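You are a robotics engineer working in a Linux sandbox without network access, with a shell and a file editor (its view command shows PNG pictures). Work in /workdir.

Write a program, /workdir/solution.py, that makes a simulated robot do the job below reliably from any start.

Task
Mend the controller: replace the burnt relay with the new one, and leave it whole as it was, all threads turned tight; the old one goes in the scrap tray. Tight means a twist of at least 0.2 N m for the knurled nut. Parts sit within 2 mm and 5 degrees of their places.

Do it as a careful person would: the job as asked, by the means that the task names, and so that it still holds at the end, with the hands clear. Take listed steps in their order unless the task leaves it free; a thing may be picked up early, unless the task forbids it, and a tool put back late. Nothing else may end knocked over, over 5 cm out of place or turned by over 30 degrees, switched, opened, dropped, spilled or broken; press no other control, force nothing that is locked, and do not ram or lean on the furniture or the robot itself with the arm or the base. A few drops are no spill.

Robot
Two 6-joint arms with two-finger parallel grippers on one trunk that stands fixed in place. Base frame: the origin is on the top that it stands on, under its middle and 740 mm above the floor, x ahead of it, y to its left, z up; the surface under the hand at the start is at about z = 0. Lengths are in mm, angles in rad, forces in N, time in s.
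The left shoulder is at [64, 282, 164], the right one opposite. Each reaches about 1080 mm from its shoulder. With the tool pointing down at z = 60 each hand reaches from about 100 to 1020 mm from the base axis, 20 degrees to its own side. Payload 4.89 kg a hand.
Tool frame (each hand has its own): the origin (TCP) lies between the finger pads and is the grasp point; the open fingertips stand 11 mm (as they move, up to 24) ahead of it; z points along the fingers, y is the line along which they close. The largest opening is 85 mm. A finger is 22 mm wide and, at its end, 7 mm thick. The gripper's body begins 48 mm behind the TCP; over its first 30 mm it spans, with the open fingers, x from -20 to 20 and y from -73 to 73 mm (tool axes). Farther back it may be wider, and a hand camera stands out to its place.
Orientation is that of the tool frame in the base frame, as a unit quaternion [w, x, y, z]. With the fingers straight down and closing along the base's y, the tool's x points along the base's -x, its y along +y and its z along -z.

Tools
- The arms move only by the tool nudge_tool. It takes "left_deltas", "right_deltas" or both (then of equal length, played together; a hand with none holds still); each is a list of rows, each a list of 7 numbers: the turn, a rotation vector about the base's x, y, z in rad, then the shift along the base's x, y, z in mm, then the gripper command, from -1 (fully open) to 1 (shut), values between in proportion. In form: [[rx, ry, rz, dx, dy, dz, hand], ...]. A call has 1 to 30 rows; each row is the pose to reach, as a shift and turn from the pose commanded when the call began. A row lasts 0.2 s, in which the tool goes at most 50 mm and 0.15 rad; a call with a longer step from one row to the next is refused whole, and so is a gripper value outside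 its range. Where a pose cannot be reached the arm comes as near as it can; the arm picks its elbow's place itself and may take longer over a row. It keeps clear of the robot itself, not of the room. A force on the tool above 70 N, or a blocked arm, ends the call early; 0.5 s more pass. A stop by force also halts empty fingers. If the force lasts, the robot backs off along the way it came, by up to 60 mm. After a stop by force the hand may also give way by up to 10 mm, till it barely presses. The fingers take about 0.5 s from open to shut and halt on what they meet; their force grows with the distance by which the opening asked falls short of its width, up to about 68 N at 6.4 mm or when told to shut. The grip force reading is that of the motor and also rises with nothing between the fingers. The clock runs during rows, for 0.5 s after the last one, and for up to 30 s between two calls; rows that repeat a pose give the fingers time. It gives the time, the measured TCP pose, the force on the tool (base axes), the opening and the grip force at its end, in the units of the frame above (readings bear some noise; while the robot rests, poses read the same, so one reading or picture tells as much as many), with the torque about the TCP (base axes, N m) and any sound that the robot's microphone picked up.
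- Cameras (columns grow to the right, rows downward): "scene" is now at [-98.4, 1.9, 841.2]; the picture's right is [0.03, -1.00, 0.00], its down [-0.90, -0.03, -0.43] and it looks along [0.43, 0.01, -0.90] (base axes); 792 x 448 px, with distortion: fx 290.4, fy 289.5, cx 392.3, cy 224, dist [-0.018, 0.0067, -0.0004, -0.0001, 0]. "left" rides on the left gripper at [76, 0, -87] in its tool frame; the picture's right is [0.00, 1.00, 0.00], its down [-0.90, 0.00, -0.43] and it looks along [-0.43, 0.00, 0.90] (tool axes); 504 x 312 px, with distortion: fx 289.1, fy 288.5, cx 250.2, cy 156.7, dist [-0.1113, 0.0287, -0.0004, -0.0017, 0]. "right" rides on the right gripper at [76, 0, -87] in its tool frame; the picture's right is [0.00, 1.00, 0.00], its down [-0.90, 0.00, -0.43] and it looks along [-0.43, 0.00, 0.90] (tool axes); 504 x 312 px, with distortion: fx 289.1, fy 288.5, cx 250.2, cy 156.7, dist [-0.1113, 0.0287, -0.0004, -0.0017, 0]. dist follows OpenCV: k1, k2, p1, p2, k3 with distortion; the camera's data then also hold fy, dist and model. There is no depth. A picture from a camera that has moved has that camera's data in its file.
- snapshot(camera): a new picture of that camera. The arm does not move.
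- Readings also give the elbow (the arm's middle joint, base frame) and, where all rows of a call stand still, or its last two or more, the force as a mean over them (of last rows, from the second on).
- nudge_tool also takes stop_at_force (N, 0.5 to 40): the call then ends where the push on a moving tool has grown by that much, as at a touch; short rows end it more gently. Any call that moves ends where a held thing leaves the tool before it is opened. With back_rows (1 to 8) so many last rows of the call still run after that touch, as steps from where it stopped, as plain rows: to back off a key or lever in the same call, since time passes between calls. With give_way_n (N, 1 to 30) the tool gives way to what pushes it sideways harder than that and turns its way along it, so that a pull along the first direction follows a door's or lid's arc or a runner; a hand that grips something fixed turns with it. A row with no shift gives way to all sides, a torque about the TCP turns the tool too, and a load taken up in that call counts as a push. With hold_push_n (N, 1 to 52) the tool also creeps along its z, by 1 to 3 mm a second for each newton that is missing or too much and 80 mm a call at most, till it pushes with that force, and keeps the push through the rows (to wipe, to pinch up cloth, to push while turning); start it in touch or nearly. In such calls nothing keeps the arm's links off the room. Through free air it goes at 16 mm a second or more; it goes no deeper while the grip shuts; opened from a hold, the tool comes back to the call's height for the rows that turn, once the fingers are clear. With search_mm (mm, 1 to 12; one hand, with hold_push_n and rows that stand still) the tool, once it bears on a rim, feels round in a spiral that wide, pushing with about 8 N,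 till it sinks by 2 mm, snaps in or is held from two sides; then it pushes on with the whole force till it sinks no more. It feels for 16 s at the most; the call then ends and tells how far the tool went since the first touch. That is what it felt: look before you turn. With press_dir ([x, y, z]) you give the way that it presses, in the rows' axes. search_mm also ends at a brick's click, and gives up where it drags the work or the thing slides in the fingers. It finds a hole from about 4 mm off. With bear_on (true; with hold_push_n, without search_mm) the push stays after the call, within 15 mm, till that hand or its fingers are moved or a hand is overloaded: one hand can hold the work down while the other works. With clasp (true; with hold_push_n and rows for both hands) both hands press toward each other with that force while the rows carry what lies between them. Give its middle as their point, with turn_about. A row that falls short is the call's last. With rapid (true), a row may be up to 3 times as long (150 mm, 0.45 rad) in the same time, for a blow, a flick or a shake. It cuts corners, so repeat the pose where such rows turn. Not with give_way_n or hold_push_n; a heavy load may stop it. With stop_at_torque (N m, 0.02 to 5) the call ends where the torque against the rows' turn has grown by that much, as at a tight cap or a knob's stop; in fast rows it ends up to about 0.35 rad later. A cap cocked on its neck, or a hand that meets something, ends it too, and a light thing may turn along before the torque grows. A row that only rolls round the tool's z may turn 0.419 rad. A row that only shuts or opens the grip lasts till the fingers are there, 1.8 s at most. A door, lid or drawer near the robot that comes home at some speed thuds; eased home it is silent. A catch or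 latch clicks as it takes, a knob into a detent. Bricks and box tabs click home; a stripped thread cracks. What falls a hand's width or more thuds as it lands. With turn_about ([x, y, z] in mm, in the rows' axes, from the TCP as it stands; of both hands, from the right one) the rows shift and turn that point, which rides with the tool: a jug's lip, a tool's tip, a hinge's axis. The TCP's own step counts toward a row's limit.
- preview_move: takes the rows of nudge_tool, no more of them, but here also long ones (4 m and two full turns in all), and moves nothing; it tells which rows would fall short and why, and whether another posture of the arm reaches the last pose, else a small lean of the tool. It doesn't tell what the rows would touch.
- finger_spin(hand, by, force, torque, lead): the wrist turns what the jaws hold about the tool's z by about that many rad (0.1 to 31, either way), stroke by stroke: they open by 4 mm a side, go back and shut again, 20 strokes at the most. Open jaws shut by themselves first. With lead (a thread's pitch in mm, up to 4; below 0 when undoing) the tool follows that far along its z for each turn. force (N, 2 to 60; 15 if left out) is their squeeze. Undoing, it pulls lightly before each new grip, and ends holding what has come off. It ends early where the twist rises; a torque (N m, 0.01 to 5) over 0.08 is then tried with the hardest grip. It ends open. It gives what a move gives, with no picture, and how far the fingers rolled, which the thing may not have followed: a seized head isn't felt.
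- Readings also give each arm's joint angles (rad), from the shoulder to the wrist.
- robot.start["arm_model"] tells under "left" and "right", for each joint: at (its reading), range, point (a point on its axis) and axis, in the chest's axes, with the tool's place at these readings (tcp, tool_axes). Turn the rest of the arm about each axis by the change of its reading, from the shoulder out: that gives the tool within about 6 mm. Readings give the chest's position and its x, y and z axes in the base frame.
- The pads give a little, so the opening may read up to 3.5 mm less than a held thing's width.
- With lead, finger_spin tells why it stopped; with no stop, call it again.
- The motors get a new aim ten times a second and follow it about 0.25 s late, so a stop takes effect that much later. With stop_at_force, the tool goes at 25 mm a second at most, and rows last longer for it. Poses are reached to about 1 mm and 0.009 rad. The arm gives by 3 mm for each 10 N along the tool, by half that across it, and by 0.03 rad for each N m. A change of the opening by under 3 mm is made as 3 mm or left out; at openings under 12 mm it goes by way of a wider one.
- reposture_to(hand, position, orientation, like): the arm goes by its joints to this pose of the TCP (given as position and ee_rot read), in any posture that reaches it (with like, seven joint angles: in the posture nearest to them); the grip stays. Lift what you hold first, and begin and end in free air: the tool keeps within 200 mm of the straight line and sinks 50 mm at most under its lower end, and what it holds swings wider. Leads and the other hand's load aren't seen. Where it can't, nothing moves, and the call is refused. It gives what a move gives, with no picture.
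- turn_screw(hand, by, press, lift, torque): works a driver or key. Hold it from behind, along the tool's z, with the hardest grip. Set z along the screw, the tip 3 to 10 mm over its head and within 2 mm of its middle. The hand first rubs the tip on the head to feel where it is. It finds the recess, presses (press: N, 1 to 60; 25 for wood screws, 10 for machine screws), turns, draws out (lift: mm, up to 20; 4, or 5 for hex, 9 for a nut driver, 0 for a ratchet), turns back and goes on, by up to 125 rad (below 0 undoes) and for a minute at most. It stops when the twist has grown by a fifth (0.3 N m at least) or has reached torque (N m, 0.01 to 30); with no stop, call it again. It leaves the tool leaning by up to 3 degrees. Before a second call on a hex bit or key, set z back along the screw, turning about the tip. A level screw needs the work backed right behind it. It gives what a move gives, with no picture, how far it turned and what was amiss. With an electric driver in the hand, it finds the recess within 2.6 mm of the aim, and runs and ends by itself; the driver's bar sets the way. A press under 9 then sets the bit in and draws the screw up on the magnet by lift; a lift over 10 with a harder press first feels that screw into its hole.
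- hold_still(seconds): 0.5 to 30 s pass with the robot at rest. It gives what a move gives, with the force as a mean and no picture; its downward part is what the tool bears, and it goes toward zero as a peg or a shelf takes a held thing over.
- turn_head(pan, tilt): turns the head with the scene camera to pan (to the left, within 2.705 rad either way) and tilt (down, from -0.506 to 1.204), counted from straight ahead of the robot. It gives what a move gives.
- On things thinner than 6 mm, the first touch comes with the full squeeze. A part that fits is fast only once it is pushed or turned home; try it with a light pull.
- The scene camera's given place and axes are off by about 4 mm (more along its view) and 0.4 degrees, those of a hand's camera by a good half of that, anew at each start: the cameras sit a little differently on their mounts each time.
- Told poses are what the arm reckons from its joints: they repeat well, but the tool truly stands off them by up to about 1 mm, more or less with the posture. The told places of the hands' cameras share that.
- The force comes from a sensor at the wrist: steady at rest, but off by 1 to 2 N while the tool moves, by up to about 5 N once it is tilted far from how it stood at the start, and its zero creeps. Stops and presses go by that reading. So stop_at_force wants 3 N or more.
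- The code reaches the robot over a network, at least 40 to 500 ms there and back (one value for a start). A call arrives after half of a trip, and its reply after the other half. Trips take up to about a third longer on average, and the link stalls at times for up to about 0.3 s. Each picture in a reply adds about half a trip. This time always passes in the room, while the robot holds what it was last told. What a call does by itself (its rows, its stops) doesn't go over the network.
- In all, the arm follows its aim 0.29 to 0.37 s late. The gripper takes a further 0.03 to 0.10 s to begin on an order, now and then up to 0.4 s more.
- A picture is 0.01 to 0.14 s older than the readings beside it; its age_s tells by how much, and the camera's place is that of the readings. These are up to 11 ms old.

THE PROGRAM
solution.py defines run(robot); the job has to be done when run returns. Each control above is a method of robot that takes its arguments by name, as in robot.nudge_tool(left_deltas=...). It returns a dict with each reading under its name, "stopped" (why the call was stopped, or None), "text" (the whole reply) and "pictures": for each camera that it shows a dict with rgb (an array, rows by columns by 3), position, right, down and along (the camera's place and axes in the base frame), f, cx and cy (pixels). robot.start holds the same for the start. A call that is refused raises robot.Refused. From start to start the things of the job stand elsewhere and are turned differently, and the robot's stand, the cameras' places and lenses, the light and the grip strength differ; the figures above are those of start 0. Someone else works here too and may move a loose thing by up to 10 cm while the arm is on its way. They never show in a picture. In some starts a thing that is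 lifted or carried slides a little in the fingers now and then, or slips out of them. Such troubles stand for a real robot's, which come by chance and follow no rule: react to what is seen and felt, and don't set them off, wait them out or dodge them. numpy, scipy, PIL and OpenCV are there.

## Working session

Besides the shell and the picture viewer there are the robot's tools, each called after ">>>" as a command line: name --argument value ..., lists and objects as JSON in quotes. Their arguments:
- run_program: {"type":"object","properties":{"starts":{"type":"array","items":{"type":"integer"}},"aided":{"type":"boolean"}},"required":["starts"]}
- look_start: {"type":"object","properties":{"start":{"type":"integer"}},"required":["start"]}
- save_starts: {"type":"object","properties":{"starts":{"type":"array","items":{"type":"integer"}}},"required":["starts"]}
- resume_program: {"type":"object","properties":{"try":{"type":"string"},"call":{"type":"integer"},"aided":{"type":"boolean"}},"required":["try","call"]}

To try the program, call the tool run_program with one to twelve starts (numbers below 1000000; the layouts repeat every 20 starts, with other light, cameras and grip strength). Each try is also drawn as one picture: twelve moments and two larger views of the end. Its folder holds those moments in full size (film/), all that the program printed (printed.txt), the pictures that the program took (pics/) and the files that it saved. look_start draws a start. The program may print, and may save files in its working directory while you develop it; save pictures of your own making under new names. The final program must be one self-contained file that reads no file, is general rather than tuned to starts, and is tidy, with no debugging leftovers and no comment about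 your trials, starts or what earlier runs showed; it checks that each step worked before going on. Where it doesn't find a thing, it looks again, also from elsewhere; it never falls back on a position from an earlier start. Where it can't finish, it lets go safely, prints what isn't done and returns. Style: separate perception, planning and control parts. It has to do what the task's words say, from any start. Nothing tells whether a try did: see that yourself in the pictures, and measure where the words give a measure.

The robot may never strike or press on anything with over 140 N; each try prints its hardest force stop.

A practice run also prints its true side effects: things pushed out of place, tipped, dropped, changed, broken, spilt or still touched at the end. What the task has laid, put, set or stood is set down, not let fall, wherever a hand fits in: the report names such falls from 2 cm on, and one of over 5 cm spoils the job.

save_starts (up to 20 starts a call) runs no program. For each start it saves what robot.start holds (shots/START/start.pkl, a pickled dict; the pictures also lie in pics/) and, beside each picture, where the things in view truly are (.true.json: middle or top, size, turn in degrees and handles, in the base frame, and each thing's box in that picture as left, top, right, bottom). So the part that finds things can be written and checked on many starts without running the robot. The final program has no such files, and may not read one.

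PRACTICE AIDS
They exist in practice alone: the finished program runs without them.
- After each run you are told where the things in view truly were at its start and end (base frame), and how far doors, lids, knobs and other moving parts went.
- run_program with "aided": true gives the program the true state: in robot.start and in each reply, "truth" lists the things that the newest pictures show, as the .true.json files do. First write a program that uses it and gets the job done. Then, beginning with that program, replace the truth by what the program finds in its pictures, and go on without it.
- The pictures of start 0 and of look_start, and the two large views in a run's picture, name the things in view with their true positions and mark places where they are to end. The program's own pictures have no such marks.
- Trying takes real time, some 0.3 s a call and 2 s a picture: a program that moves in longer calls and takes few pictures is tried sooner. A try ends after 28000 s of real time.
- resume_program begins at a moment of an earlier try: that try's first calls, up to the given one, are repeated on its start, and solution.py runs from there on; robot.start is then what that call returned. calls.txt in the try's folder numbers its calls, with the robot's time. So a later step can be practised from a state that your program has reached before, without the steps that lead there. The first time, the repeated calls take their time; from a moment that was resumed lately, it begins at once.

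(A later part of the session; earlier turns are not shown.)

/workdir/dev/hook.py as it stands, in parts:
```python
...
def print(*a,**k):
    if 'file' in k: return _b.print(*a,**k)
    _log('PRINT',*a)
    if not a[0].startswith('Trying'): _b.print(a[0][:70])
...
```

```bash
cd /workdir && awk 'NR>1{printf "%s:%.1f%s ", $1, $2-p, ($4=="snapshot"?"S":($4=="preview_move"?"p":""))} {p=$2}' runs/049_start112/calls.txt | fold -w 200; echo; cat dev/src/f_control.py; cat dev/build.sh
```

```text
2:2.7 3:0.0S 4:4.3 5:4.8 6:0.1S 7:2.7 8:0.0S 9:3.3 10:0.1S 11:3.2 12:0.1S 13:1.5 14:0.0S 15:1.9p 16:2.9 17:0.0S 18:0.4p 19:4.5 20:0.0S 21:4.3 22:0.1S 23:0.8p 24:5.9 25:0.0S 26:0.3p 27:3.9 28:0.0S 29:0
.2p 30:1.5 31:1.6 32:1.1 33:0.0S 34:1.3 35:0.2p 36:0.1p 37:2.3 38:2.6 39:0.1p 40:5.3 41:2.3 42:0.0S 43:0.2p 44:2.3 45:0.0S 46:0.2p 47:4.7 48:0.0S 49:0.2p 50:3.1 51:0.1S 52:6.5p 53:1.8 54:0.1S 55:0.3p 
56:3.9 57:0.0S 58:0.4p 59:4.0 60:0.1S 61:0.2p 62:3.9 63:0.0S 64:0.3p 65:1.5 66:1.6 67:1.1 68:0.0S 69:1.3 70:0.2p 71:0.1p 72:3.7 73:0.0S 74:1.0 75:1.5 76:1.7 77:1.0 78:1.6 79:0.3p 80:3.2 81:0.1S 82:5.0
 83:4.9 84:0.3S 85:1.3 86:1.4 87:1.3 88:1.6 89:4.3 90:0.8 91:1.1 92:4.0 93:1.7 94:4.2 95:0.9 96:1.0 97:4.1 98:1.7 99:4.2 100:0.8 101:0.9 102:4.1 103:1.6 104:4.2 105:0.9 106:1.0 107:4.1 108:1.6 109:4.3
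 110:0.8 111:1.3 112:4.0 113:1.7 114:4.2 115:0.9 116:1.0 117:4.1 118:1.6 119:4.3 120:0.0S 121:1.5 122:0.2p 123:0.1p 124:3.5 125:0.0S 126:1.0 127:1.4 128:1.7 129:1.1 130:1.6 131:5.3 132:4.9 133:1.4 134
:0.1S 135:1.3 136:1.4 137:1.3 138:1.6 139:4.3 140:0.8 141:1.1 142:4.0 143:1.7 144:4.3 145:0.8 146:1.1 147:4.0 148:1.7 149:4.2 150:0.9 151:1.0 152:4.1 153:1.6 154:4.3 155:0.8 156:1.1 157:4.0 158:1.7 15
9:4.2 160:0.9 161:1.0 162:4.1 163:1.6 164:4.4 165:0.8 166:1.1 167:4.0 168:1.7 169:4.2 170:0.1S 171:1.5 172:0.1p 173:0.1p 174:3.5 175:0.0S 176:0.9 177:1.5 178:1.7 179:1.0 180:1.7 181:2.5 182:0.0S 183:1
.6 184:1.6 185:1.6 186:0.1S 187:3.3 188:0.2p 189:0.0p 190:3.9 191:0.0S 192:1.0 193:1.5 194:1.6 195:1.1 196:1.6 197:2.2 198:0.1S 199:1.5 200:1.7 201:1.0 202:0.1S 203:1.9 204:0.1p 205:0.1p 206:3.5 207:0
.0S 208:0.9 209:1.5 210:1.6 211:1.1 212:1.6 213:2.3 214:0.0S 215:1.4 216:0.0S 217:5.6 218:1.4 219:4.3 220:2.4 221:1.7 222:1.8 223:2.9 224:1.5 225:1.8 226:2.0 227:1.7 228:0.0S 229:1.5 230:1.5 231:1.4 2
32:1.5 233:1.2 234:2.2 235:1.7 236:3.9 237:0.1p 238:4.6 239:0.1S 240:0.9 241:1.5 242:1.8 243:1.4 244:1.7 245:0.2p 246:2.2 247:0.1S 248:2.5 249:0.1S 250:0.2p 251:3.1 252:0.1S 253:0.2p 254:2.1 255:0.0S 
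256:0.2p 257:1.5 258:1.6 259:1.7 260:0.0S 261:1.3 262:5.3 263:0.1S 264:2.1 265:1.3 266:2.6 267:1.5 268:1.4 269:1.5 270:1.4 271:1.5 272:1.4 273:1.5 274:1.4 275:1.4 276:1.5 277:2.0 278:1.7 279:1.0 280:1
.7 281:0.0S 282:1.6 283:0.0S 284:0.2p 285:2.1 286:0.0S 287:0.5p 288:1.5 289:1.6 290:1.1 291:0.0S 292:1.3 293:3.5 294:0.1S 295:1.3 296:1.2 297:2.1 298:2.8 299:1.5 300:1.7 301:0.0S 302:0.1p 303:2.1 304:
0.0S 305:0.4p 306:1.5 307:1.6 308:1.7 309:0.0S 310:1.4 311:3.8 312:0.1S 313:1.3 314:2.9 315:2.0 316:1.9 317:1.0 318:1.7 319:0.0S 320:0.2p 321:2.2 322:0.1S 323:0.3p 324:1.4 325:1.6 326:1.1 327:0.0S 328
:1.3 329:5.9 330:1.9 331:0.0S 332:1.4 333:2.3 334:0.8 335:4.3 336:0.9 337:1.0 338:1.2 339:0.9 340:3.6 341:1.3 342:3.6 343:1.1 344:3.6 345:1.1 346:3.6 347:1.1 348:3.6 349:1.1 350:3.6 351:1.1 352:3.6 35
3:1.1 354:3.6 355:1.1 356:3.6 357:1.1 358:4.0 359:1.1 360:3.6 361:1.1 362:1.5 363:1.1 364:1.4 365:15.4 366:1.1 367:0.8 368:0.9 369:0.8 370:1.1 371:1.2 372:0.1S 373:0.1p 374:2.3 375:0.0S 376:0.3p 377:1
.4 378:1.7 379:1.2 380:0.1S 381:1.3 382:2.7 383:2.5 384:0.1p 385:4.8 386:0.1S 387:0.2p 388:2.2 389:0.1S 390:0.1p 391:3.5 392:0.0S 393:0.2p 394:3.5 395:0.0S 396:4.5p 397:2.4 398:1.3 399:2.2 400:1.1 401
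:0.0S 402:1.3 403:0.2p 404:0.1p 405:3.4 406:0.1S 407:1.0 408:1.5 409:1.6 410:1.0 411:1.5 412:0.1p 413:5.5 414:2.4 415:0.1S 416:0.1p 417:2.3 418:0.0S 419:0.2p 420:3.5 421:0.0S 422:0.2p 423:3.4 424:0.1S
 425:4.8p 426:3.0 427:1.3 428:2.3 429:1.0 430:0.0S 431:1.3 432:0.2p 433:0.1p 434:5.7 435:2.1 436:0.0S 437:1.0 438:1.3 439:1.8 440:1.0 441:1.5 442:0.1p 443:3.3 444:0.0S 445:0.2p 446:2.3 447:0.0S 448:0.
2p 449:3.4 450:0.1S 451:0.1p 452:3.5 453:0.1S 454:4.4p 455:2.7 456:1.2 457:2.3 458:1.0 459:0.1S 460:1.2 461:0.2p 462:0.1p 463:3.3 464:0.0S 465:1.0 466:1.3 467:1.8 468:1.1 469:1.4 470:0.1p 471:5.5 472:
2.5 473:0.0S 474:0.2p 475:2.2 476:0.1S 477:0.1p 478:3.5 479:0.0S 480:0.2p 481:3.5 482:0.0S 483:3.9p 484:2.0 485:0.1S 486:0.2p 487:1.5 488:1.6 489:1.1 490:0.0S 491:1.3 492:3.9 493:0.0S 494:1.3 495:1.9 
496:0.9 497:4.2 498:0.8 499:1.5 500:1.3 501:0.8 502:3.7 503:1.1 504:4.0 505:1.0 506:3.7 507:1.0 508:3.7 509:1.1 510:3.6 511:1.0 512:3.7 513:1.1 514:3.6 515:1.1 516:4.0 517:1.1 518:3.6 519:1.1 520:3.6 
521:1.1 522:3.6 523:1.1 524:1.6 525:1.0 526:1.6 527:12.6 528:1.1 529:0.8 530:0.9 531:0.8 532:0.9 533:0.8 534:0.9 535:0.8 536:1.1 537:1.2 538:0.1S 539:0.3p 540:2.4 541:0.1S 542:4.1 543:0.1S 544:3.7 
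# ======================================================================================
# Control
# ======================================================================================

ROW_TIME = 0.2


class Link:
    """Passes calls to the robot and keeps its newest readings."""

    def __init__(self, robot):
        self.robot = robot
        self.reply = robot.start
        self.hands = [Hand(self, side) for side in ("left", "right")]

    def call(self, name, **arguments):
        try:
            self.reply = getattr(self.robot, name)(**arguments)
        except self.robot.Refused as refusal:
            raise Trouble(f"the robot refused a move: {refusal}") from None
        fell_short = "out of reach" in self.reply["text"]
        if self.reply["stopped"] or fell_short or name != "nudge_tool":
            for hand in self.hands:
                hand.aim = hand.pose
        for hand in self.hands:
            hand.check_load()
        if fell_short:
            raise Blocked("a pose was out of reach")
        return self.reply["stopped"]

    def heard(self, sound):
        return any(line.startswith("heard") and sound in line for line in self.reply["text"].splitlines())

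    def picture(self, camera):
        return self.robot.snapshot(camera=camera)["pictures"][camera]


class Hand:
    """One arm with its gripper and camera."""

    def __init__(self, link, side):
        self.link, self.side = link, side
        self.arm = Arm(link.reply["arm_model"][side], link.reply["chest position"])
        self.aim = self.pose                # the pose last asked for
        self.trail = [self.aim]             # the poses of the last move
        self.asked_opening = 85.0
        self.mount_error = np.eye(4)        # of the camera
        self.load = None                    # the part held,
        self.load_pose = None               # its pose in the tool frame
        self.load_width = None              # and the opening that it keeps

    def reading(self, name):
        return np.array(self.link.reply[f"{self.side}_{name}"], float)

    @property
    def pose(self):
        pose = shift(*self.reading("position"))
        pose[:3, :3] = Rotation.from_quat(np.roll(self.reading("ee_rot"), -1)).as_matrix()
        return pose

    @property
    def force(self):
        return self.reading("wrist_force")

    @property
    def twist(self):
        return self.reading("moment")[2]

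    @property
    def opening(self):
        return float(self.reading("gripper_width"))

    def look(self):
        return View(self.link.picture(self.side), self.mount_error, self.pose, self.opening)

    def check_load(self):
        if self.load and self.opening < self.load_width - 3:
            part, self.load = self.load, None
            part.pose, part.fitted, part.fallen = self.pose @ self.load_pose, False, True
            raise Trouble(f"the {part.name} slipped out of the fingers")

    def _rows(self, poses):
        """The rows for these poses; their rotation vectors run on past a half turn."""
        grip = float(np.clip(1 - 2 * self.asked_opening / 85, -1, 1))
        rows, last = [], np.zeros(3)
        for pose in poses:
            short = turn_of(pose @ inv(self.aim))
            long = short * (1 - 2 * np.pi / max(length(short), 1e-9))
            last = short if length(short - last) <= length(long - last) else long
            rows.append([*map(float, last), *map(float, place_of(pose) - place_of(self.aim)), grip])
        return rows

    def reaches(self, poses):
        """Whether the robot finds that it can go through these poses; nothing moves."""
        route = [self.aim]
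        for pose in poses:
            route += self.arm.between(route[-1], pose, 250, 1.2)
        rows = self._rows(route[1:])
        while len(rows) > 30:
            del rows[1:-3:3]
        try:
            reply = self.link.robot.preview_move(**{f"{self.side}_deltas": rows})
        except self.link.robot.Refused:
            return False
        return "fall short" not in reply["text"]

    def play(self, poses, **options):
        """Go through closely spaced poses. Gives the reason if the robot stops early."""
        while poses:
            batch = list(itertools.takewhile(lambda pose: gap(self.aim, pose)[1] < 2.9, poses[:30]))
            rows, poses, self.aim = self._rows(batch), poses[len(batch):], batch[-1]
            stopped = self.link.call("nudge_tool", **{f"{self.side}_deltas": rows}, **options)
            if stopped:
                return stopped
        return None

    def move(self, *targets, speed=200, rest=0, **options):
        """Go straight from target to target. Gives the reason if the robot stops early."""
        poses = [self.aim]
        for target in targets:
            if target is targets[-1] or not np.allclose(target, poses[-1]):
                poses += self.arm.between(poses[-1], target, speed * ROW_TIME, 0.145)
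        self.trail = poses
        return self.play(poses[1:] + poses[-1:] * rest, **options)

    def go(self, *targets, **options):
        """A move through free air. If it is stopped, the hand goes a little way back."""
        stopped = self.move(*targets, **options)
        if stopped:
            reached = np.argmin([np.dot(gap(self.pose, pose), (1, 200)) for pose in self.trail])
            self.move(*self.trail[:max(reached, 1)][:-4:-1], speed=80)
            raise Blocked(f"a move was stopped: {stopped}")

    def settle(self, target, speed=60):
        """A move through free air that ends at rest."""
        self.go(target, speed=speed, rest=2)

    def feel(self, target, force=5, speed=25):
        """Move toward the target; True if a touch ends the move."""
        return bool(self.move(target, speed=speed, stop_at_force=force))

    def lower_onto(self, tool, force=4):
        """Sink till touching, which is expected at this pose; True if it came."""
        return self.feel(shift(z=5) @ tool, force) or self.feel(shift(z=-6) @ tool, force, speed=8)

    def set_opening(self, opening):
        self.asked_opening = opening
        self.move(self.aim)

    def roll(self, angle, rise=0.0, then=(), axis=None, **options):
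        """Turn about the upright through `axis` while rising, then go to the further heights."""
        start = self.aim
        count = int(abs(angle) / 0.41) + 1
        steps = [(angle * n / count, rise * n / count) for n in range(1, count + 1)]
        steps += [(angle, rise + extra) for extra in then]
        axis = place_of(start) if axis is None else axis
        poses = [shift(z=z) @ about(axis, turn(z=a)) @ start for a, z in steps]
        rows, self.aim = self._rows(poses), poses[-1]
        return self.link.call("nudge_tool", **{f"{self.side}_deltas": rows}, **options)


cd /workdir; cat dev/src/*.py > dev/core.py; if [ "$1" = final ]; then cp dev/core.py solution.py; else cat dev/core.py dev/hook.py $1 > solution.py; fi; python3 -c "import solution"; wc -l dev/core.py
```

```bash
cd /workdir && bash dev/build.sh && cmp dev/core.py dev/final_048.py && cat dev/hook.py && cat dev/L
```

```text
2093 dev/core.py


# ---------------- dev hook ----------------
import pickle as _pk, sys as _sys, traceback as _tb, time as _time
np.set_printoptions(precision=1,suppress=True,linewidth=250)
_S=dict(n=0,f=None,truth=None,k=0,job=None)
def _log(*a): print(*a,file=_S['f'],flush=True)
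def _who():
    f=_sys._getframe(2); o=[]
    while f:
        if f.f_code.co_name not in('call','play','move','go','<genexpr>','<lambda>','attempt','run','_call','_pic','w') and f.f_globals is globals(): o.append(f.f_code.co_name)
        f=f.f_back
    return '<'.join([x for x in o if x not in('look','look_from')][:3])
def _P(T): return 'None' if T is None else '%s r%s'%(place_of(T),turn_of(T)/DEG)
_call0=Link.call
def _call(self,name,**a):
    try: return _call0(self,name,**a)
    finally:
        r=self.reply; h=self.hands[0 if 'left_deltas' in a or a.get('hand')=='left' else 1]
        ex=[l for l in r['text'].split('\n') if not l.startswith(('time','left_','right_','chest','head pan')) and 'joints allow' not in l]
        _log('C %.1f'%r['time'],_who(),h.side[0],place_of(h.pose),'e',place_of(h.pose)-place_of(h.aim),'F',h.force,'w',h.opening,*(['M',h.twist,'G',float(h.reading('finger_force'))] if 'tighten' in _who() or name=='finger_spin' else []),' | '.join(ex)[:130])
Link.call=_call
_pic0=Link.picture
def _pic(self,camera):
    r=self.robot.snapshot(camera=camera); _S['k']+=1; _S['truth']=r.get('truth')
    h=self.hands[0 if camera!='right' else 1]; pic=r['pictures'][camera]
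    _pk.dump(dict(pic={**pic,'rgb':None},png=cv2.imencode('.png',np.asarray(pic['rgb']))[1],tool=None if camera=='scene' else h.pose,opening=h.opening,err=None if camera=='scene' else h.mount_error,truth=r.get('truth'),who=_who(),load=h.load and h.load.name,load_pose=h.load_pose,controller=_S['job'].bench.controller,map=cv2.imencode('.png',_S['job'].bench.unknown.astype(np.uint16))[1],parts=[(p.name,p.pose,p.fitted,p.fallen) for p in _S['job'].bench.parts]),open('v%03d.pkl'%_S['k'],'wb'))
    _log('P v%03d'%_S['k'],camera,_who())
    tr=[t for t in r.get('truth') or [] if t['name'] not in('capacitor','heat sink','parts bin','leaflet','tray')]
    for t in tr:
        s=' '.join(str(v) for k,v in t.items() if k not in('size','box','boxes'))
        if s not in _S.setdefault('seen',set()): _S['seen'].add(s); _log('   T',s)
    return pic
Link.picture=_pic
def _wrap(name,fmt):
    f=globals()[name]
    def w(*a,**k):
        r=f(*a,**k); s=fmt(a,r)
        if s: _log('  ',name,s)
        return r
    globals()[name]=w
_wrap('find',lambda a,r:a[1].name+' '+_P(r))
_wrap('find_gripped',lambda a,r:'%s %s d%s'%(a[1].name,place_of(r),place_of(r)-place_of(a[2])))
_wrap('find_carried',lambda a,r:'%s d%s dr%s at %s'%(a[1].name,place_of(r)-place_of(a[2]),turn_of(r@inv(a[2]))/DEG,place_of(a[0].tool@r)))
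class _R:
    def __init__(s,r): s._r=r
    def __getattr__(s,n): return getattr(s._r,n)
    def preview_move(s,**k):
        try: r=s._r.preview_move(**k)
        except s._r.Refused as e: _log('  PREVIEW refused',str(e)[:150]); raise
        if 'fall short' in r['text']: _log('  PREVIEW',len(list(k.values())[0]),np.array(list(k.values())[0][-1]),r['text'][:200].replace('\n',' '))
        return r
_wrap('fit',lambda a,r:(_sys._getframe(2).f_code.co_name not in('fit_camera_mount','find_relay','find_level','best_fit','find_gripped','find_carried','<listcomp>','<genexpr>')) and '%s %s %.2f'%(_sys._getframe(2).f_code.co_name,_P(r[0]),r[1]))
_wrap('fit_camera_mount',lambda a,r:'%s %s %.2f'%(_P(r[0]),_P(r[1]),r[2]))
_wrap('find_anyhow',lambda a,r:a[1].name+' '+_P(r)+('' if r is None else ' tilt %.0f'%(np.arccos(r[2,2].clip(-1,1))/DEG)))
_att0=attempt
def attempt(job,step):
    _S['job']=job; _log('STEP',getattr(step,'func',step).__name__,job.link.reply['time'],'cpu %.0f'%_time.process_time()); return _att0(job,step)
import builtins as _b
def print(*a,**k):
    if 'file' in k: return _b.print(*a,**k)
    _log('PRINT',*a)
    if not a[0].startswith('Trying'): _b.print(a[0][:70])
_T0=Trouble.__init__
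def _ti(self,*a): _log('TROUBLE',*a); _T0(self,*a)
Trouble.__init__=_ti
_run0=run
def run(robot):
    _S['f']=open('log.txt','w'); _run0(_R(robot)); _log('END',_S['job'].link.reply['time'])
    _pk.dump(_S['job'].bench.unknown,open('map.pkl','wb'))
#!/bin/bash
# usage: L run_start pattern before after [nth]
f=/workdir/runs/$1/log.txt; n=$(grep -n -E "$2" $f | sed -n "${5:-1}p" | cut -d: -f1)
sed -n "$((n-($3)>0?n-($3):1)),$((n+($4)))p" $f | grep -v -E "^   T ${KEEP:+zzzz}" | sed -E 's/ +/ /g; s/\[ /[/g; s/ \]/]/g; s/\(the readings.*//; s/stopped in row . \(.* changed by as.*/TOUCH/' | cut -c1-${W:-170}
```

>>> run_program --starts '[112]' --aided true

```text
start 112: the program ran to its end; ended at 710 s after 404 calls; force stops 0; side effects: none; picture: runs/050_start112/film.png
truly, at the start (base frame, mm): finned lid middle [320.0, 60.0, 56.0], turned -90.0 degrees; new relay middle [347.0, 350.0, 14.0], turned -97.0 degrees; knurled nut middle [320.0, 132.0, 78.0], turned -90.0 degrees; knurled nut middle [320.0, -12.0, 78.0], turned -90.0 degrees; scrap tray top [313.0, -226.0, 4.0], turned -96.0 degrees; heat sink middle [610.0, -306.0, 14.0], turned -91.0 degrees; parts bin middle [640.0, -305.0, 35.0], turned -91.0 degrees; leaflet middle [631.0, 81.0, 133.0], turned -89.0 degrees; heat sink middle [669.0, -305.0, 14.0], turned -92.0 degrees; scrap tray middle [313.0, -226.0, 11.0], turned -96.0 degrees; capacitor middle [595.0, -428.0, 23.0], turned -88.0 degrees; capacitor middle [638.0, -429.0, 23.0], turned -87.0 degrees; parts bin middle [640.0, -450.0, 35.0], turned -88.0 degrees; capacitor middle [597.0, -474.0, 23.0], turned -90.0 degrees; capacitor middle [640.0, -474.0, 23.0], turned -88.0 degrees; controller base middle [320.0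, 60.0, 44.0], turned -90.0 degrees
truly, at the end (base frame, mm): finned lid middle [320.0, 60.0, 55.0], turned -90.0 degrees; knurled nut middle [320.0, 132.0, 78.0], turned -24.0 degrees; knurled nut middle [320.0, -12.0, 78.0], turned -45.0 degrees; burnt relay middle [313.0, -226.0, 21.0], turned -90.0 degrees; scrap tray top [313.0, -226.0, 4.0], turned -96.0 degrees; capacitor middle [597.0, -474.0, 23.0], turned -90.0 degrees; capacitor middle [595.0, -428.0, 23.0], turned -88.0 degrees; capacitor middle [640.0, -474.0, 23.0], turned -88.0 degrees; capacitor middle [638.0, -429.0, 23.0], turned -87.0 degrees; parts bin middle [640.0, -450.0, 35.0], turned -88.0 degrees; heat sink middle [610.0, -306.0, 14.0], turned -91.0 degrees; parts bin middle [640.0, -305.0, 35.0], turned -91.0 degrees
A nut is tight at 0.37 N m.
A nut is tight at 0.43 N m.
The relay is replaced and the controller is closed and tight.
```

```bash
cd /workdir && grep -E "press|pull_burnt|base_held|screw_on" runs/050_start112/log.txt | grep -E "^C" | grep -v -E "roll<|set_opening<screw" | sed -E 's/ +/ /g' | cut -c1-200; grep -c TROUBLE runs/050_start112/log.txt
```

```text
C 331.3 travel<measure_base<pull_burnt_relay l [320. 72.4 134.9] e [-0.6 0.4 -0.1] F [-0.6 0.1 0.2] w 85.1 
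C 336.9 travel<pull_burnt_relay<scrap_burnt_relay l [320.3 111.7 185. ] e [-0.2 0.2 -0.7] F [-0.4 -0.9 -0.6] w 36.3 
C 338.4 travel<pull_burnt_relay<scrap_burnt_relay l [320.6 115.2 185.5] e [ 0.1 0.1 -0.2] F [-0.1 -1.3 -0.7] w 36.3 
C 342.6 travel<base_held_down<pull_burnt_relay r [320.4 -67.2 175. ] e [-0.2 -0.1 0.2] F [-0.6 -2.5 1.2] w 63.4 
C 345.1 base_held_down<pull_burnt_relay<scrap_burnt_relay r [320.9 37.3 69.7] e [ 0.3 0.4 -0.1] F [-1.2 -2.5 1.3] w 63.4 
C 346.7 feel<lower_onto<base_held_down r [320.6 42.9 49.1] e [ 0. -0. -0.7] F [-1.2 -2.7 2.4] w 63.4 
C 348.5 feel<lower_onto<base_held_down r [320.7 42.9 44.5] e [0. 0. 0.] F [-1. -2.8 2.8] w 63.4 stopped in row 6 (right hand): the force on the tool changed by as much as was asked; the commanded pose
C 351.5 press<base_held_down<pull_burnt_relay r [321.6 43. 44.2] e [ 0.9 0.1 12.5] F [-3.3 -1.9 30.6] w 62.7 
C 352.7 press<base_held_down<pull_burnt_relay r [321.3 43.5 45.6] e [0. 0. 0.] F [-7.5 -8.3 19. ] w 57.1 stopped in row 2 (right hand): the held thing left the tool; the commanded pose is now the meas
C 355.1 press<base_held_down<pull_burnt_relay r [321.8 43.1 44.6] e [ 0.5 -0.4 6.4] F [-3.6 -7.1 27.5] w 63.4 
C 357.6 press<base_held_down<pull_burnt_relay r [322.6 43.7 43.7] e [ 1.3 0.2 10.1] F [-4.6 -5. 37.3] w 64.0 
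C 360.1 settle<pull_burnt_relay<scrap_burnt_relay l [320.4 78.9 90.7] e [-0.2 0.3 0.2] F [ 0.1 -0.9 -0.4] w 36.3 
C 362.3 feel<pull_burnt_relay<scrap_burnt_relay l [320.1 69. 64.6] e [-0.5 0.4 0.2] F [ 0.1 -0.8 -0.7] w 36.3 
C 363.3 set_opening<close_on<pull_burnt_relay l [320. 68.4 64.9] e [-0.6 -0.2 0.5] F [-0.6 0.9 -1. ] w 28.1 
C 364.9 pull_burnt_relay<scrap_burnt_relay l [320.1 68.4 64.9] e [-0.5 -0.2 -2.5] F [ -2. 0.3 -10.7] w 28.1 
C 366.3 pull_burnt_relay<scrap_burnt_relay l [320. 68.2 65. ] e [-0.6 -0.4 -5.4] F [ 1.2 1.4 -19. ] w 28.1 
C 367.8 pull_burnt_relay<scrap_burnt_relay l [320. 68. 66.4] e [-0.6 -0.6 -7. ] F [ 1.9 2.1 -26.2] w 28.1 
C 369.2 pull_burnt_relay<scrap_burnt_relay l [321.1 68.1 76.8] e [ 0.5 -0.5 0.4] F [ 0.5 -1.2 -1.6] w 28.1 heard: pop
C 370.3 base_held_down<pull_burnt_relay<scrap_burnt_relay r [321. 38.6 57.1] e [0. 0. 0.] F [-1.4 -2. 1.3] w 63.4 stopped in row 4 (right hand): the held thing left the tool; the commanded pose is now
C 372.7 base_held_down<pull_burnt_relay<scrap_burnt_relay r [320.5 -67.1 174.8] e [-0.1 -0. -0. ] F [-0.8 -1.7 1.4] w 63.4 
C 374.4 base_held_down<pull_burnt_relay<scrap_burnt_relay l [320.8 77.2 131.7] e [-0.2 -0.2 0.1] F [ 0.2 -1. -2.3] w 28.1 
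C 418.3 feel<press_home<insert l [319.8 60.1 72. ] e [0. 0. 0.] F [-0.9 -0.1 -0.7] w 28.1 stopped in row 9 (left hand): the force on the tool changed by as much as was asked; the commanded pose now li
C 419.7 press_home<insert<plug_in_new_relay l [319.9 60.1 71.8] e [0.1 0. 2.3] F [-5. 1.1 5.5] w 28.1 
C 421.2 press_home<insert<plug_in_new_relay l [319.9 60. 70.9] e [ 0.1 -0.1 3.9] F [-6.1 2.2 10.2] w 28.1 
C 422.6 press_home<insert<plug_in_new_relay l [319.9 60. 70.4] e [ 0.1 -0.1 5.9] F [-6.7 3. 15.6] w 28.1 
C 424.1 press_home<insert<plug_in_new_relay l [319.9 59.8 69.8] e [ 0.1 -0.3 7.8] F [-8.2 4. 20.9] w 28.1 
C 425.5 press_home<insert<plug_in_new_relay l [320.2 60. 69.2] e [ 0.4 -0.1 9.7] F [-9.3 4.7 26.1] w 28.1 
C 427.0 press_home<insert<plug_in_new_relay l [320.2 60.2 68.9] e [ 0.4 0.1 11.9] F [-10.2 2.5 29.1] w 28.1 
C 428.4 press_home<insert<plug_in_new_relay l [320. 60. 65.7] e [ 0.2 -0.1 11.2] F [-9.4 1.8 28.1] w 28.1 heard: snap
C 429.9 press_home<insert<plug_in_new_relay l [320.3 60.1 65. ] e [ 0.5 0. 13. ] F [-10.6 2.7 33.1] w 28.1 
C 431.3 press_home<insert<plug_in_new_relay l [320.3 60.1 64.8] e [ 0.5 0. 15.3] F [-9.1 3.7 40.2] w 28.1 
C 433.2 press_home<insert<plug_in_new_relay l [320.3 60.2 65. ] e [ 0. 0.1 -1.8] F [-2.5 -4.2 -5.1] w 28.1 
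C 434.8 press_home<insert<plug_in_new_relay l [320.3 60.1 64.9] e [0. 0. 0.1] F [-3.3 -3.4 0.6] w 28.1 
C 500.0 travel<start_nut<screw_on l [322.8 149.9 132.5] e [ 0.8 1.1 -0.2] F [-0.8 0.3 -0.3] w 26.1 
C 502.1 travel<start_nut<screw_on l [320.7 133.1 117.9] e [0.2 0.8 0.2] F [-1.3 0.3 -0.3] w 26.1 
C 503.6 settle<start_nut<screw_on l [322. 132.1 108.3] e [1.1 0.1 0.2] F [-1.2 0.5 -0.6] w 26.1 
C 505.8 feel<start_nut<screw_on l [320.9 131.5 102.6] e [0. 0. 0.] F [-2. 0.2 -0.1] w 26.1 stopped in row 8 (left hand): the force on the tool changed by as much as was asked; the commanded pose now l
C 506.6 start_nut<screw_on l [321. 131.5 102.6] e [0.1 0. 1.5] F [-5.8 -3.5 2.9] w 26.1 
C 511.7 start_nut<screw_on l [320.8 132. 101.7] e [-0.5 0.2 0. ] F [-5.1 -4.5 -2.4] w 26.1 
C 513.2 set_opening<start_nut<screw_on l [320.8 131.9 101.7] e [-0.5 0.1 0. ] F [-1.6 0.1 -0.1] w 36.3 
C 514.5 settle<start_nut<screw_on l [320.8 133. 102.7] e [0.3 0.7 0.5] F [-1.6 0. 0.3] w 36.3 
C 586.8 screw_on l [320.1 131.8 96.7] e [0. 0. 0.] F [-0.8 0.2 -0.2] w 38.0 M 0.0 G 0.1 fingers rolled: 0.14 | strokes: 2 | stopped: the twist at the wrist rose to the torque asked for
C 587.9 set_opening<tighten<screw_on l [320. 131.8 96.7] e [-0.1 0. 0. ] F [-1.7 -0.3 0. ] w 25.1 M -0.14 G 52.5 
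C 591.4 set_opening<tighten<screw_on l [320.2 131.9 97.1] e [0.1 0.1 0.4] F [-0.7 0.2 -0.7] w 37.0 M 0.0 G 0.1 
C 592.7 screw_on l [320. 132.1 142.2] e [-0.1 0.3 0.5] F [-0.6 0.3 -0.6] w 37.0 
C 606.8 travel<start_nut<screw_on l [326.3 -11.2 132.6] e [ 0.2 -0.1 -0.1] F [-0.5 0.3 -1.3] w 24.8 
C 608.1 travel<start_nut<screw_on l [320.1 -11.2 118.1] e [-0.2 0.5 0.4] F [-0.9 0. -0.4] w 24.8 
C 609.8 settle<start_nut<screw_on l [320.1 -12.3 102.9] e [-0.5 -0.1 0.5] F [-1. 0.4 -0.2] w 24.8 
C 611.9 feel<start_nut<screw_on l [320.1 -12.3 97.4] e [0. 0. 0.] F [-1.2 0.2 0.2] w 24.8 stopped in row 8 (left hand): the force on the tool changed by as much as was asked; the commanded pose now li
C 612.8 start_nut<screw_on l [320.1 -12.3 97.4] e [0. 0. 1.5] F [-4.4 0.9 3.1] w 24.8 
C 617.9 start_nut<screw_on l [320.2 -12.3 96.5] e [-0.2 -0. 0. ] F [-4.3 -0.7 -1.8] w 24.8 
C 618.9 set_opening<start_nut<screw_on l [321.3 -12.1 96.4] e [ 0.9 0.2 -0.1] F [-1.2 0.3 -0.3] w 37.0 
C 620.2 settle<start_nut<screw_on l [321. -10.8 102.7] e [0.7 0.9 0.5] F [-1.5 -0.2 -0.7] w 37.0 
C 692.3 screw_on l [319.9 -12.1 98.1] e [0. 0. 0.] F [-0.9 0.7 0.1] w 38.0 M 0.0 G 0.0 fingers rolled: 0.14 | strokes: 2 | stopped: the twist at the wrist rose to the torque asked for
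C 693.3 set_opening<tighten<screw_on l [319.9 -12.1 98.3] e [0. 0. 0.2] F [0.1 0.8 0.6] w 25.1 M 0.09 G 52.3 
C 697.8 set_opening<tighten<screw_on l [319.6 -12.2 98.2] e [-0.3 -0.1 0.1] F [-0.5 0.1 0. ] w 36.0 M 0.01 G 0.0 
C 699.0 screw_on l [319.4 -12.2 142.9] e [-0.5 -0.1 -0.2] F [-0.7 0.5 -0.5] w 36.0 
0
```

```bash
cd /workdir && python3 - <<'E'
from PIL import Image, ImageDraw
import glob
fs=[f for f in sorted(glob.glob('runs/049_start112/pics/*_left.png')) if 419<=int(f.split('/')[-1][:3])<=541]
W,H=252,156
im=Image.new('RGB',(W*6,H*5))
for i,f in enumerate(fs[:30]):
    t=Image.open(f).resize((W,H)); ImageDraw.Draw(t).text((2,2),f.split('/')[-1][:3],fill='yellow'); im.paste(t,(i%6*W,i//6*H))
im.save('/tmp/m112.png')
E
```

```text
(no output)
```

View /tmp/m112.png

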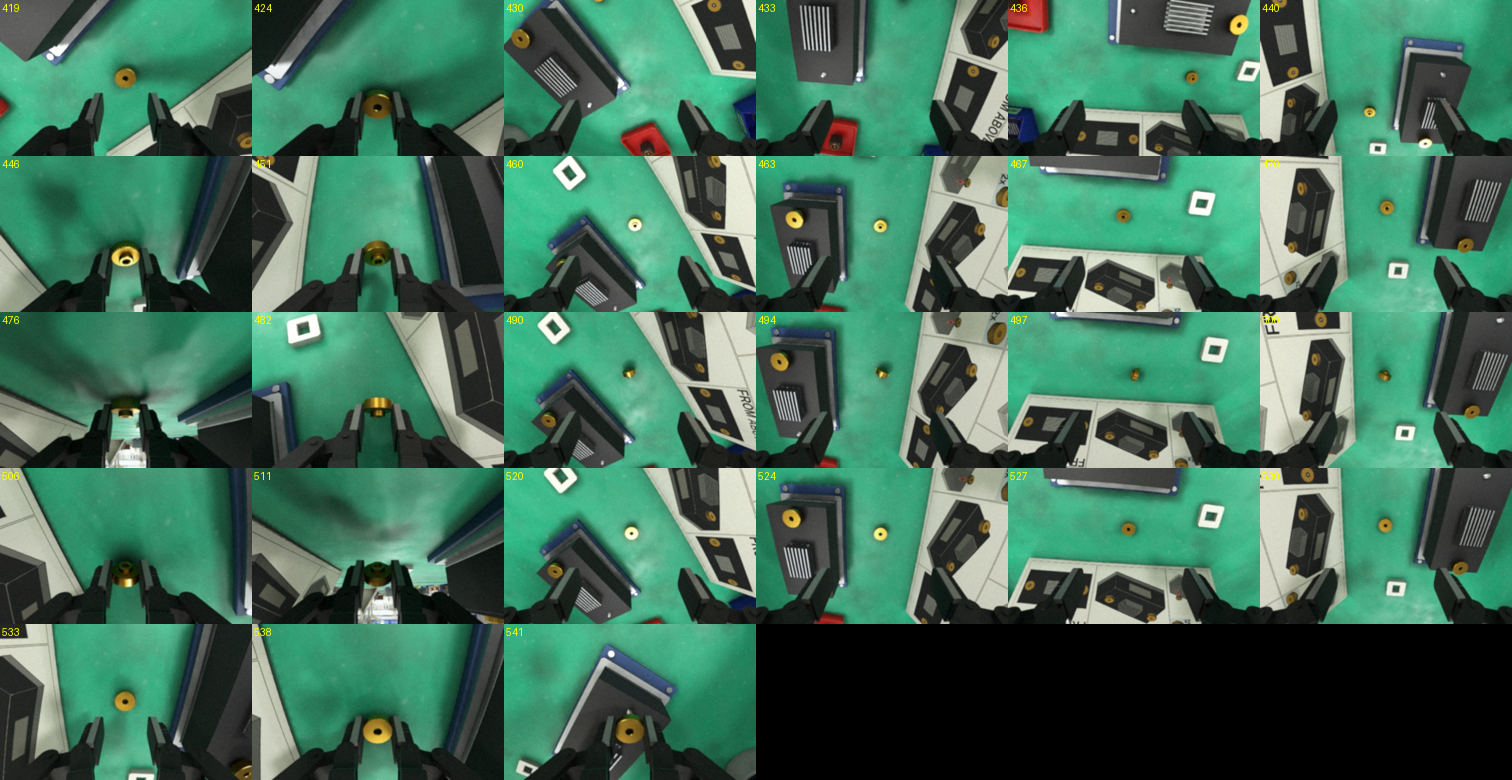

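```bash
cd /workdir && cat > solution.py <<'E'
def run(robot):
    s = robot.start
    print(s.get("time"), s.get("stopped"), s.get("left_position"), s.get("left_wrist_force"), s.get("right_position"), s.get("right_wrist_force"), s.get("left_gripper_width"))
E
```

```text
(no output)
```

>>> resume_program --try "049_start112" --call 371

```text
start 112: the program ran to its end; ended at 632 s after 0 calls; force stops 1, the hardest at 70 N; side effects: none; picture: runs/051_start112/film.png
truly, at the start (base frame, mm): finned lid middle [320.0, 60.0, 56.0], turned -90.0 degrees; new relay middle [347.0, 350.0, 14.0], turned -97.0 degrees; knurled nut middle [320.0, 132.0, 78.0], turned -90.0 degrees; knurled nut middle [320.0, -12.0, 78.0], turned -90.0 degrees; scrap tray top [313.0, -226.0, 4.0], turned -96.0 degrees; heat sink middle [610.0, -306.0, 14.0], turned -91.0 degrees; parts bin middle [640.0, -305.0, 35.0], turned -91.0 degrees; leaflet middle [631.0, 81.0, 133.0], turned -89.0 degrees; heat sink middle [669.0, -305.0, 14.0], turned -92.0 degrees; scrap tray middle [313.0, -226.0, 11.0], turned -96.0 degrees; capacitor middle [595.0, -428.0, 23.0], turned -88.0 degrees; capacitor middle [638.0, -429.0, 23.0], turned -87.0 degrees; parts bin middle [640.0, -450.0, 35.0], turned -88.0 degrees; capacitor middle [597.0, -474.0, 23.0], turned -90.0 degrees; capacitor middle [640.0, -474.0, 23.0], turned -88.0 degrees; controller base middle [320.0, 60.0, 44.0], turned -90.0 degrees
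truly, at the end (base frame, mm): finned lid middle [320.0, 59.0, 55.0], turned -90.0 degrees; knurled nut middle [320.0, 132.0, 78.0], turned -21.0 degrees; knurled nut middle [450.0, 0.0, 7.0], turned 63.0 degrees; burnt relay middle [314.0, -225.0, 21.0], turned -90.0 degrees; scrap tray top [313.0, -226.0, 4.0], turned -96.0 degrees; controller base middle [320.0, 60.0, 44.0], turned -90.0 degrees; leaflet middle [631.0, 81.0, 133.0], turned -89.0 degrees; capacitor middle [597.0, -474.0, 23.0], turned -90.0 degrees; capacitor middle [595.0, -428.0, 23.0], turned -88.0 degrees; scrap tray middle [313.0, -226.0, 11.0], turned -96.0 degrees; capacitor middle [640.0, -474.0, 23.0], turned -88.0 degrees; capacitor middle [638.0, -429.0, 23.0], turned -87.0 degrees; parts bin middle [640.0, -450.0, 35.0], turned -88.0 degrees; heat sink middle [610.0, -306.0, 14.0], turned -91.0 degrees; parts bin middle [640.0, -305.0, 35.0], turned -91.0 degrees
631.5 None [319.4, 132.2, 140.8] [-0.8, 0.7, 0.0] [430.3, -520.0, 349.7] [-0.9, -0.4, 0.6] 37.0
```

>>> resume_program --try "049_start112" --call 469

```text
start 112: the program ran to its end; ended at 765 s after 0 calls; force stops 1, the hardest at 86 N; side effects: none; picture: runs/052_start112/film.png
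truly, at the start (base frame, mm): finned lid middle [320.0, 60.0, 56.0], turned -90.0 degrees; new relay middle [347.0, 350.0, 14.0], turned -97.0 degrees; knurled nut middle [320.0, 132.0, 78.0], turned -90.0 degrees; knurled nut middle [320.0, -12.0, 78.0], turned -90.0 degrees; scrap tray top [313.0, -226.0, 4.0], turned -96.0 degrees; heat sink middle [610.0, -306.0, 14.0], turned -91.0 degrees; parts bin middle [640.0, -305.0, 35.0], turned -91.0 degrees; leaflet middle [631.0, 81.0, 133.0], turned -89.0 degrees; heat sink middle [669.0, -305.0, 14.0], turned -92.0 degrees; scrap tray middle [313.0, -226.0, 11.0], turned -96.0 degrees; capacitor middle [595.0, -428.0, 23.0], turned -88.0 degrees; capacitor middle [638.0, -429.0, 23.0], turned -87.0 degrees; parts bin middle [640.0, -450.0, 35.0], turned -88.0 degrees; capacitor middle [597.0, -474.0, 23.0], turned -90.0 degrees; capacitor middle [640.0, -474.0, 23.0], turned -88.0 degrees; controller base middle [320.0, 60.0, 44.0], turned -90.0 degrees
truly, at the end (base frame, mm): finned lid middle [321.0, 59.0, 55.0], turned -90.0 degrees; knurled nut middle [320.0, 132.0, 78.0], turned -21.0 degrees; knurled nut middle [414.0, -11.0, 7.0], turned -148.0 degrees; burnt relay middle [314.0, -225.0, 21.0], turned -90.0 degrees; scrap tray top [313.0, -226.0, 4.0], turned -96.0 degrees; controller base middle [320.0, 60.0, 44.0], turned -90.0 degrees; leaflet middle [631.0, 81.0, 133.0], turned -89.0 degrees; scrap tray middle [313.0, -226.0, 11.0], turned -96.0 degrees; capacitor middle [597.0, -474.0, 23.0], turned -90.0 degrees; capacitor middle [595.0, -428.0, 23.0], turned -88.0 degrees; capacitor middle [640.0, -474.0, 23.0], turned -88.0 degrees; capacitor middle [638.0, -429.0, 23.0], turned -87.0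 degrees; parts bin middle [640.0, -450.0, 35.0], turned -88.0 degrees; heat sink middle [610.0, -306.0, 14.0], turned -91.0 degrees; parts bin middle [640.0, -305.0, 35.0], turned -91.0 degrees
764.8 None [357.8, 54.1, 238.5] [-2.9, 1.1, 1.1] [430.2, -520.1, 349.7] [-0.4, -0.7, 1.0] 37.0
```

>>> resume_program --try "049_start112" --call 83

```text
start 112: the program ran to its end; ended at 132 s after 0 calls; force stops 0; side effects: none; picture: runs/053_start112/film.png
truly, at the start (base frame, mm): finned lid middle [320.0, 60.0, 56.0], turned -90.0 degrees; new relay middle [347.0, 350.0, 14.0], turned -97.0 degrees; knurled nut middle [320.0, 132.0, 78.0], turned -90.0 degrees; knurled nut middle [320.0, -12.0, 78.0], turned -90.0 degrees; scrap tray top [313.0, -226.0, 4.0], turned -96.0 degrees; heat sink middle [610.0, -306.0, 14.0], turned -91.0 degrees; parts bin middle [640.0, -305.0, 35.0], turned -91.0 degrees; leaflet middle [631.0, 81.0, 133.0], turned -89.0 degrees; heat sink middle [669.0, -305.0, 14.0], turned -92.0 degrees; scrap tray middle [313.0, -226.0, 11.0], turned -96.0 degrees; capacitor middle [595.0, -428.0, 23.0], turned -88.0 degrees; capacitor middle [638.0, -429.0, 23.0], turned -87.0 degrees; parts bin middle [640.0, -450.0, 35.0], turned -88.0 degrees; capacitor middle [597.0, -474.0, 23.0], turned -90.0 degrees; capacitor middle [640.0, -474.0, 23.0], turned -88.0 degrees; controller base middle [320.0, 60.0, 44.0], turned -90.0 degrees
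truly, at the end (base frame, mm): finned lid middle [320.0, 60.0, 56.0], turned -90.0 degrees; new relay middle [371.0, 361.0, 17.0], turned -97.0 degrees; knurled nut middle [320.0, 132.0, 78.0], turned -90.0 degrees; knurled nut middle [320.0, -12.0, 78.0], turned -90.0 degrees; scrap tray top [313.0, -226.0, 4.0], turned -96.0 degrees; controller base middle [320.0, 60.0, 44.0], turned -90.0 degrees; leaflet middle [631.0, 81.0, 133.0], turned -89.0 degrees; capacitor middle [597.0, -474.0, 23.0], turned -90.0 degrees; capacitor middle [595.0, -428.0, 23.0], turned -88.0 degrees; scrap tray middle [313.0, -226.0, 11.0], turned -96.0 degrees; capacitor middle [640.0, -474.0, 23.0], turned -88.0 degrees; capacitor middle [638.0, -429.0, 23.0], turned -87.0 degrees; parts bin middle [640.0, -450.0, 35.0], turned -88.0 degrees; heat sink middle [610.0, -306.0, 14.0], turned -91.0 degrees; parts bin middle [640.0, -305.0, 35.0], turned -91.0 degrees
131.5 None [319.9, 131.7, 142.0] [-0.5, -0.5, -0.6] [429.9, -519.7, 349.4] [0.3, 0.4, -0.4] 36.3
```

>>> resume_program --try "049_start112" --call 236

```text
start 112: the program ran to its end; ended at 416 s after 0 calls; force stops 0; side effects: cu burnt is still touched; picture: runs/054_start112/film.png
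truly, at the start (base frame, mm): finned lid middle [320.0, 60.0, 56.0], turned -90.0 degrees; new relay middle [347.0, 350.0, 14.0], turned -97.0 degrees; knurled nut middle [320.0, 132.0, 78.0], turned -90.0 degrees; knurled nut middle [320.0, -12.0, 78.0], turned -90.0 degrees; scrap tray top [313.0, -226.0, 4.0], turned -96.0 degrees; heat sink middle [610.0, -306.0, 14.0], turned -91.0 degrees; parts bin middle [640.0, -305.0, 35.0], turned -91.0 degrees; leaflet middle [631.0, 81.0, 133.0], turned -89.0 degrees; heat sink middle [669.0, -305.0, 14.0], turned -92.0 degrees; scrap tray middle [313.0, -226.0, 11.0], turned -96.0 degrees; capacitor middle [595.0, -428.0, 23.0], turned -88.0 degrees; capacitor middle [638.0, -429.0, 23.0], turned -87.0 degrees; parts bin middle [640.0, -450.0, 35.0], turned -88.0 degrees; capacitor middle [597.0, -474.0, 23.0], turned -90.0 degrees; capacitor middle [640.0, -474.0, 23.0], turned -88.0 degrees; controller base middle [320.0, 60.0, 44.0], turned -90.0 degrees
truly, at the end (base frame, mm): hold-down bar middle [430.0, 120.0, 5.0], turned -90.0 degrees; finned lid middle [169.0, 120.0, 34.0], turned -90.0 degrees; timer relay middle [320.0, 104.0, 41.0], turned -90.0 degrees; new relay middle [371.0, 361.0, 17.0], turned -97.0 degrees; pump relay middle [320.0, 16.0, 41.0], turned -90.0 degrees; knurled nut middle [329.0, 240.0, 7.0], turned 63.0 degrees; knurled nut middle [450.0, 0.0, 7.0], turned 63.0 degrees; burnt relay middle [321.0, 69.0, 108.0], turned -90.0 degrees; scrap tray top [313.0, -226.0, 4.0], turned -96.0 degrees; controller base middle [320.0, 60.0, 44.0], turned -90.0 degrees; leaflet middle [631.0, 81.0, 133.0], turned -89.0 degrees; scrap tray middle [313.0, -226.0, 11.0], turned -96.0 degrees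; capacitor middle [597.0, -474.0, 23.0], turned -90.0 degrees; capacitor middle [595.0, -428.0, 23.0], turned -88.0 degrees; capacitor middle [640.0, -474.0, 23.0], turned -88.0 degrees; capacitor middle [638.0, -429.0, 23.0], turned -87.0 degrees
416.0 None [321.0, 76.9, 131.0] [0.3, -1.3, -1.2] [430.4, -520.5, 350.0] [-0.9, -0.3, 0.1] 28.1
```

>>> resume_program --try "049_start112" --call 365

```text
start 112: the program ran to its end; ended at 608 s after 0 calls; force stops 0; side effects: none; picture: runs/055_start112/film.png
truly, at the start (base frame, mm): finned lid middle [320.0, 60.0, 56.0], turned -90.0 degrees; new relay middle [347.0, 350.0, 14.0], turned -97.0 degrees; knurled nut middle [320.0, 132.0, 78.0], turned -90.0 degrees; knurled nut middle [320.0, -12.0, 78.0], turned -90.0 degrees; scrap tray top [313.0, -226.0, 4.0], turned -96.0 degrees; heat sink middle [610.0, -306.0, 14.0], turned -91.0 degrees; parts bin middle [640.0, -305.0, 35.0], turned -91.0 degrees; leaflet middle [631.0, 81.0, 133.0], turned -89.0 degrees; heat sink middle [669.0, -305.0, 14.0], turned -92.0 degrees; scrap tray middle [313.0, -226.0, 11.0], turned -96.0 degrees; capacitor middle [595.0, -428.0, 23.0], turned -88.0 degrees; capacitor middle [638.0, -429.0, 23.0], turned -87.0 degrees; parts bin middle [640.0, -450.0, 35.0], turned -88.0 degrees; capacitor middle [597.0, -474.0, 23.0], turned -90.0 degrees; capacitor middle [640.0, -474.0, 23.0], turned -88.0 degrees; controller base middle [320.0, 60.0, 44.0], turned -90.0 degrees
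truly, at the end (base frame, mm): 
607.9 the jaws are shut, and hold nothing [327.8, 212.4, 92.8] [-1.2, 0.8, -0.3] [430.3, -520.4, 350.0] [-0.9, -0.1, 0.1] 0.0
```

>>> resume_program --try "049_start112" --call 328

```text
start 112: the program ran to its end; ended at 534 s after 0 calls; force stops 0; side effects: cu nut0 is still touched; picture: runs/056_start112/film.png
truly, at the start (base frame, mm): finned lid middle [320.0, 60.0, 56.0], turned -90.0 degrees; new relay middle [347.0, 350.0, 14.0], turned -97.0 degrees; knurled nut middle [320.0, 132.0, 78.0], turned -90.0 degrees; knurled nut middle [320.0, -12.0, 78.0], turned -90.0 degrees; scrap tray top [313.0, -226.0, 4.0], turned -96.0 degrees; heat sink middle [610.0, -306.0, 14.0], turned -91.0 degrees; parts bin middle [640.0, -305.0, 35.0], turned -91.0 degrees; leaflet middle [631.0, 81.0, 133.0], turned -89.0 degrees; heat sink middle [669.0, -305.0, 14.0], turned -92.0 degrees; scrap tray middle [313.0, -226.0, 11.0], turned -96.0 degrees; capacitor middle [595.0, -428.0, 23.0], turned -88.0 degrees; capacitor middle [638.0, -429.0, 23.0], turned -87.0 degrees; parts bin middle [640.0, -450.0, 35.0], turned -88.0 degrees; capacitor middle [597.0, -474.0, 23.0], turned -90.0 degrees; capacitor middle [640.0, -474.0, 23.0], turned -88.0 degrees; controller base middle [320.0, 60.0, 44.0], turned -90.0 degrees
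truly, at the end (base frame, mm): hold-down bar middle [321.0, 60.0, 63.0], turned -90.0 degrees; finned lid middle [320.0, 59.0, 56.0], turned -90.0 degrees; timer relay middle [320.0, 104.0, 41.0], turned -90.0 degrees; pump relay middle [320.0, 16.0, 41.0], turned -90.0 degrees; knurled nut middle [450.0, 0.0, 7.0], turned 63.0 degrees; burnt relay middle [314.0, -225.0, 21.0], turned -90.0 degrees; scrap tray top [313.0, -226.0, 4.0], turned -96.0 degrees; controller base middle [320.0, 60.0, 44.0], turned -90.0 degrees; leaflet middle [631.0, 81.0, 133.0], turned -89.0 degrees; capacitor middle [597.0, -474.0, 23.0], turned -90.0 degrees; capacitor middle [595.0, -428.0, 23.0], turned -88.0 degrees; capacitor middle [640.0, -474.0, 23.0], turned -88.0 degrees; capacitor middle [638.0, -429.0, 23.0], turned -87.0 degrees; parts bin middle [640.0, -450.0, 35.0], turned -88.0 degrees; heat sink middle [610.0, -306.0, 14.0], turned -91.0 degrees; parts bin middle [640.0, -305.0, 35.0], turned -91.0 degrees
533.8 None [329.7, 239.1, 38.3] [-0.8, 0.1, -0.7] [430.3, -520.0, 349.7] [-1.0, 0.1, 0.0] 26.1
```

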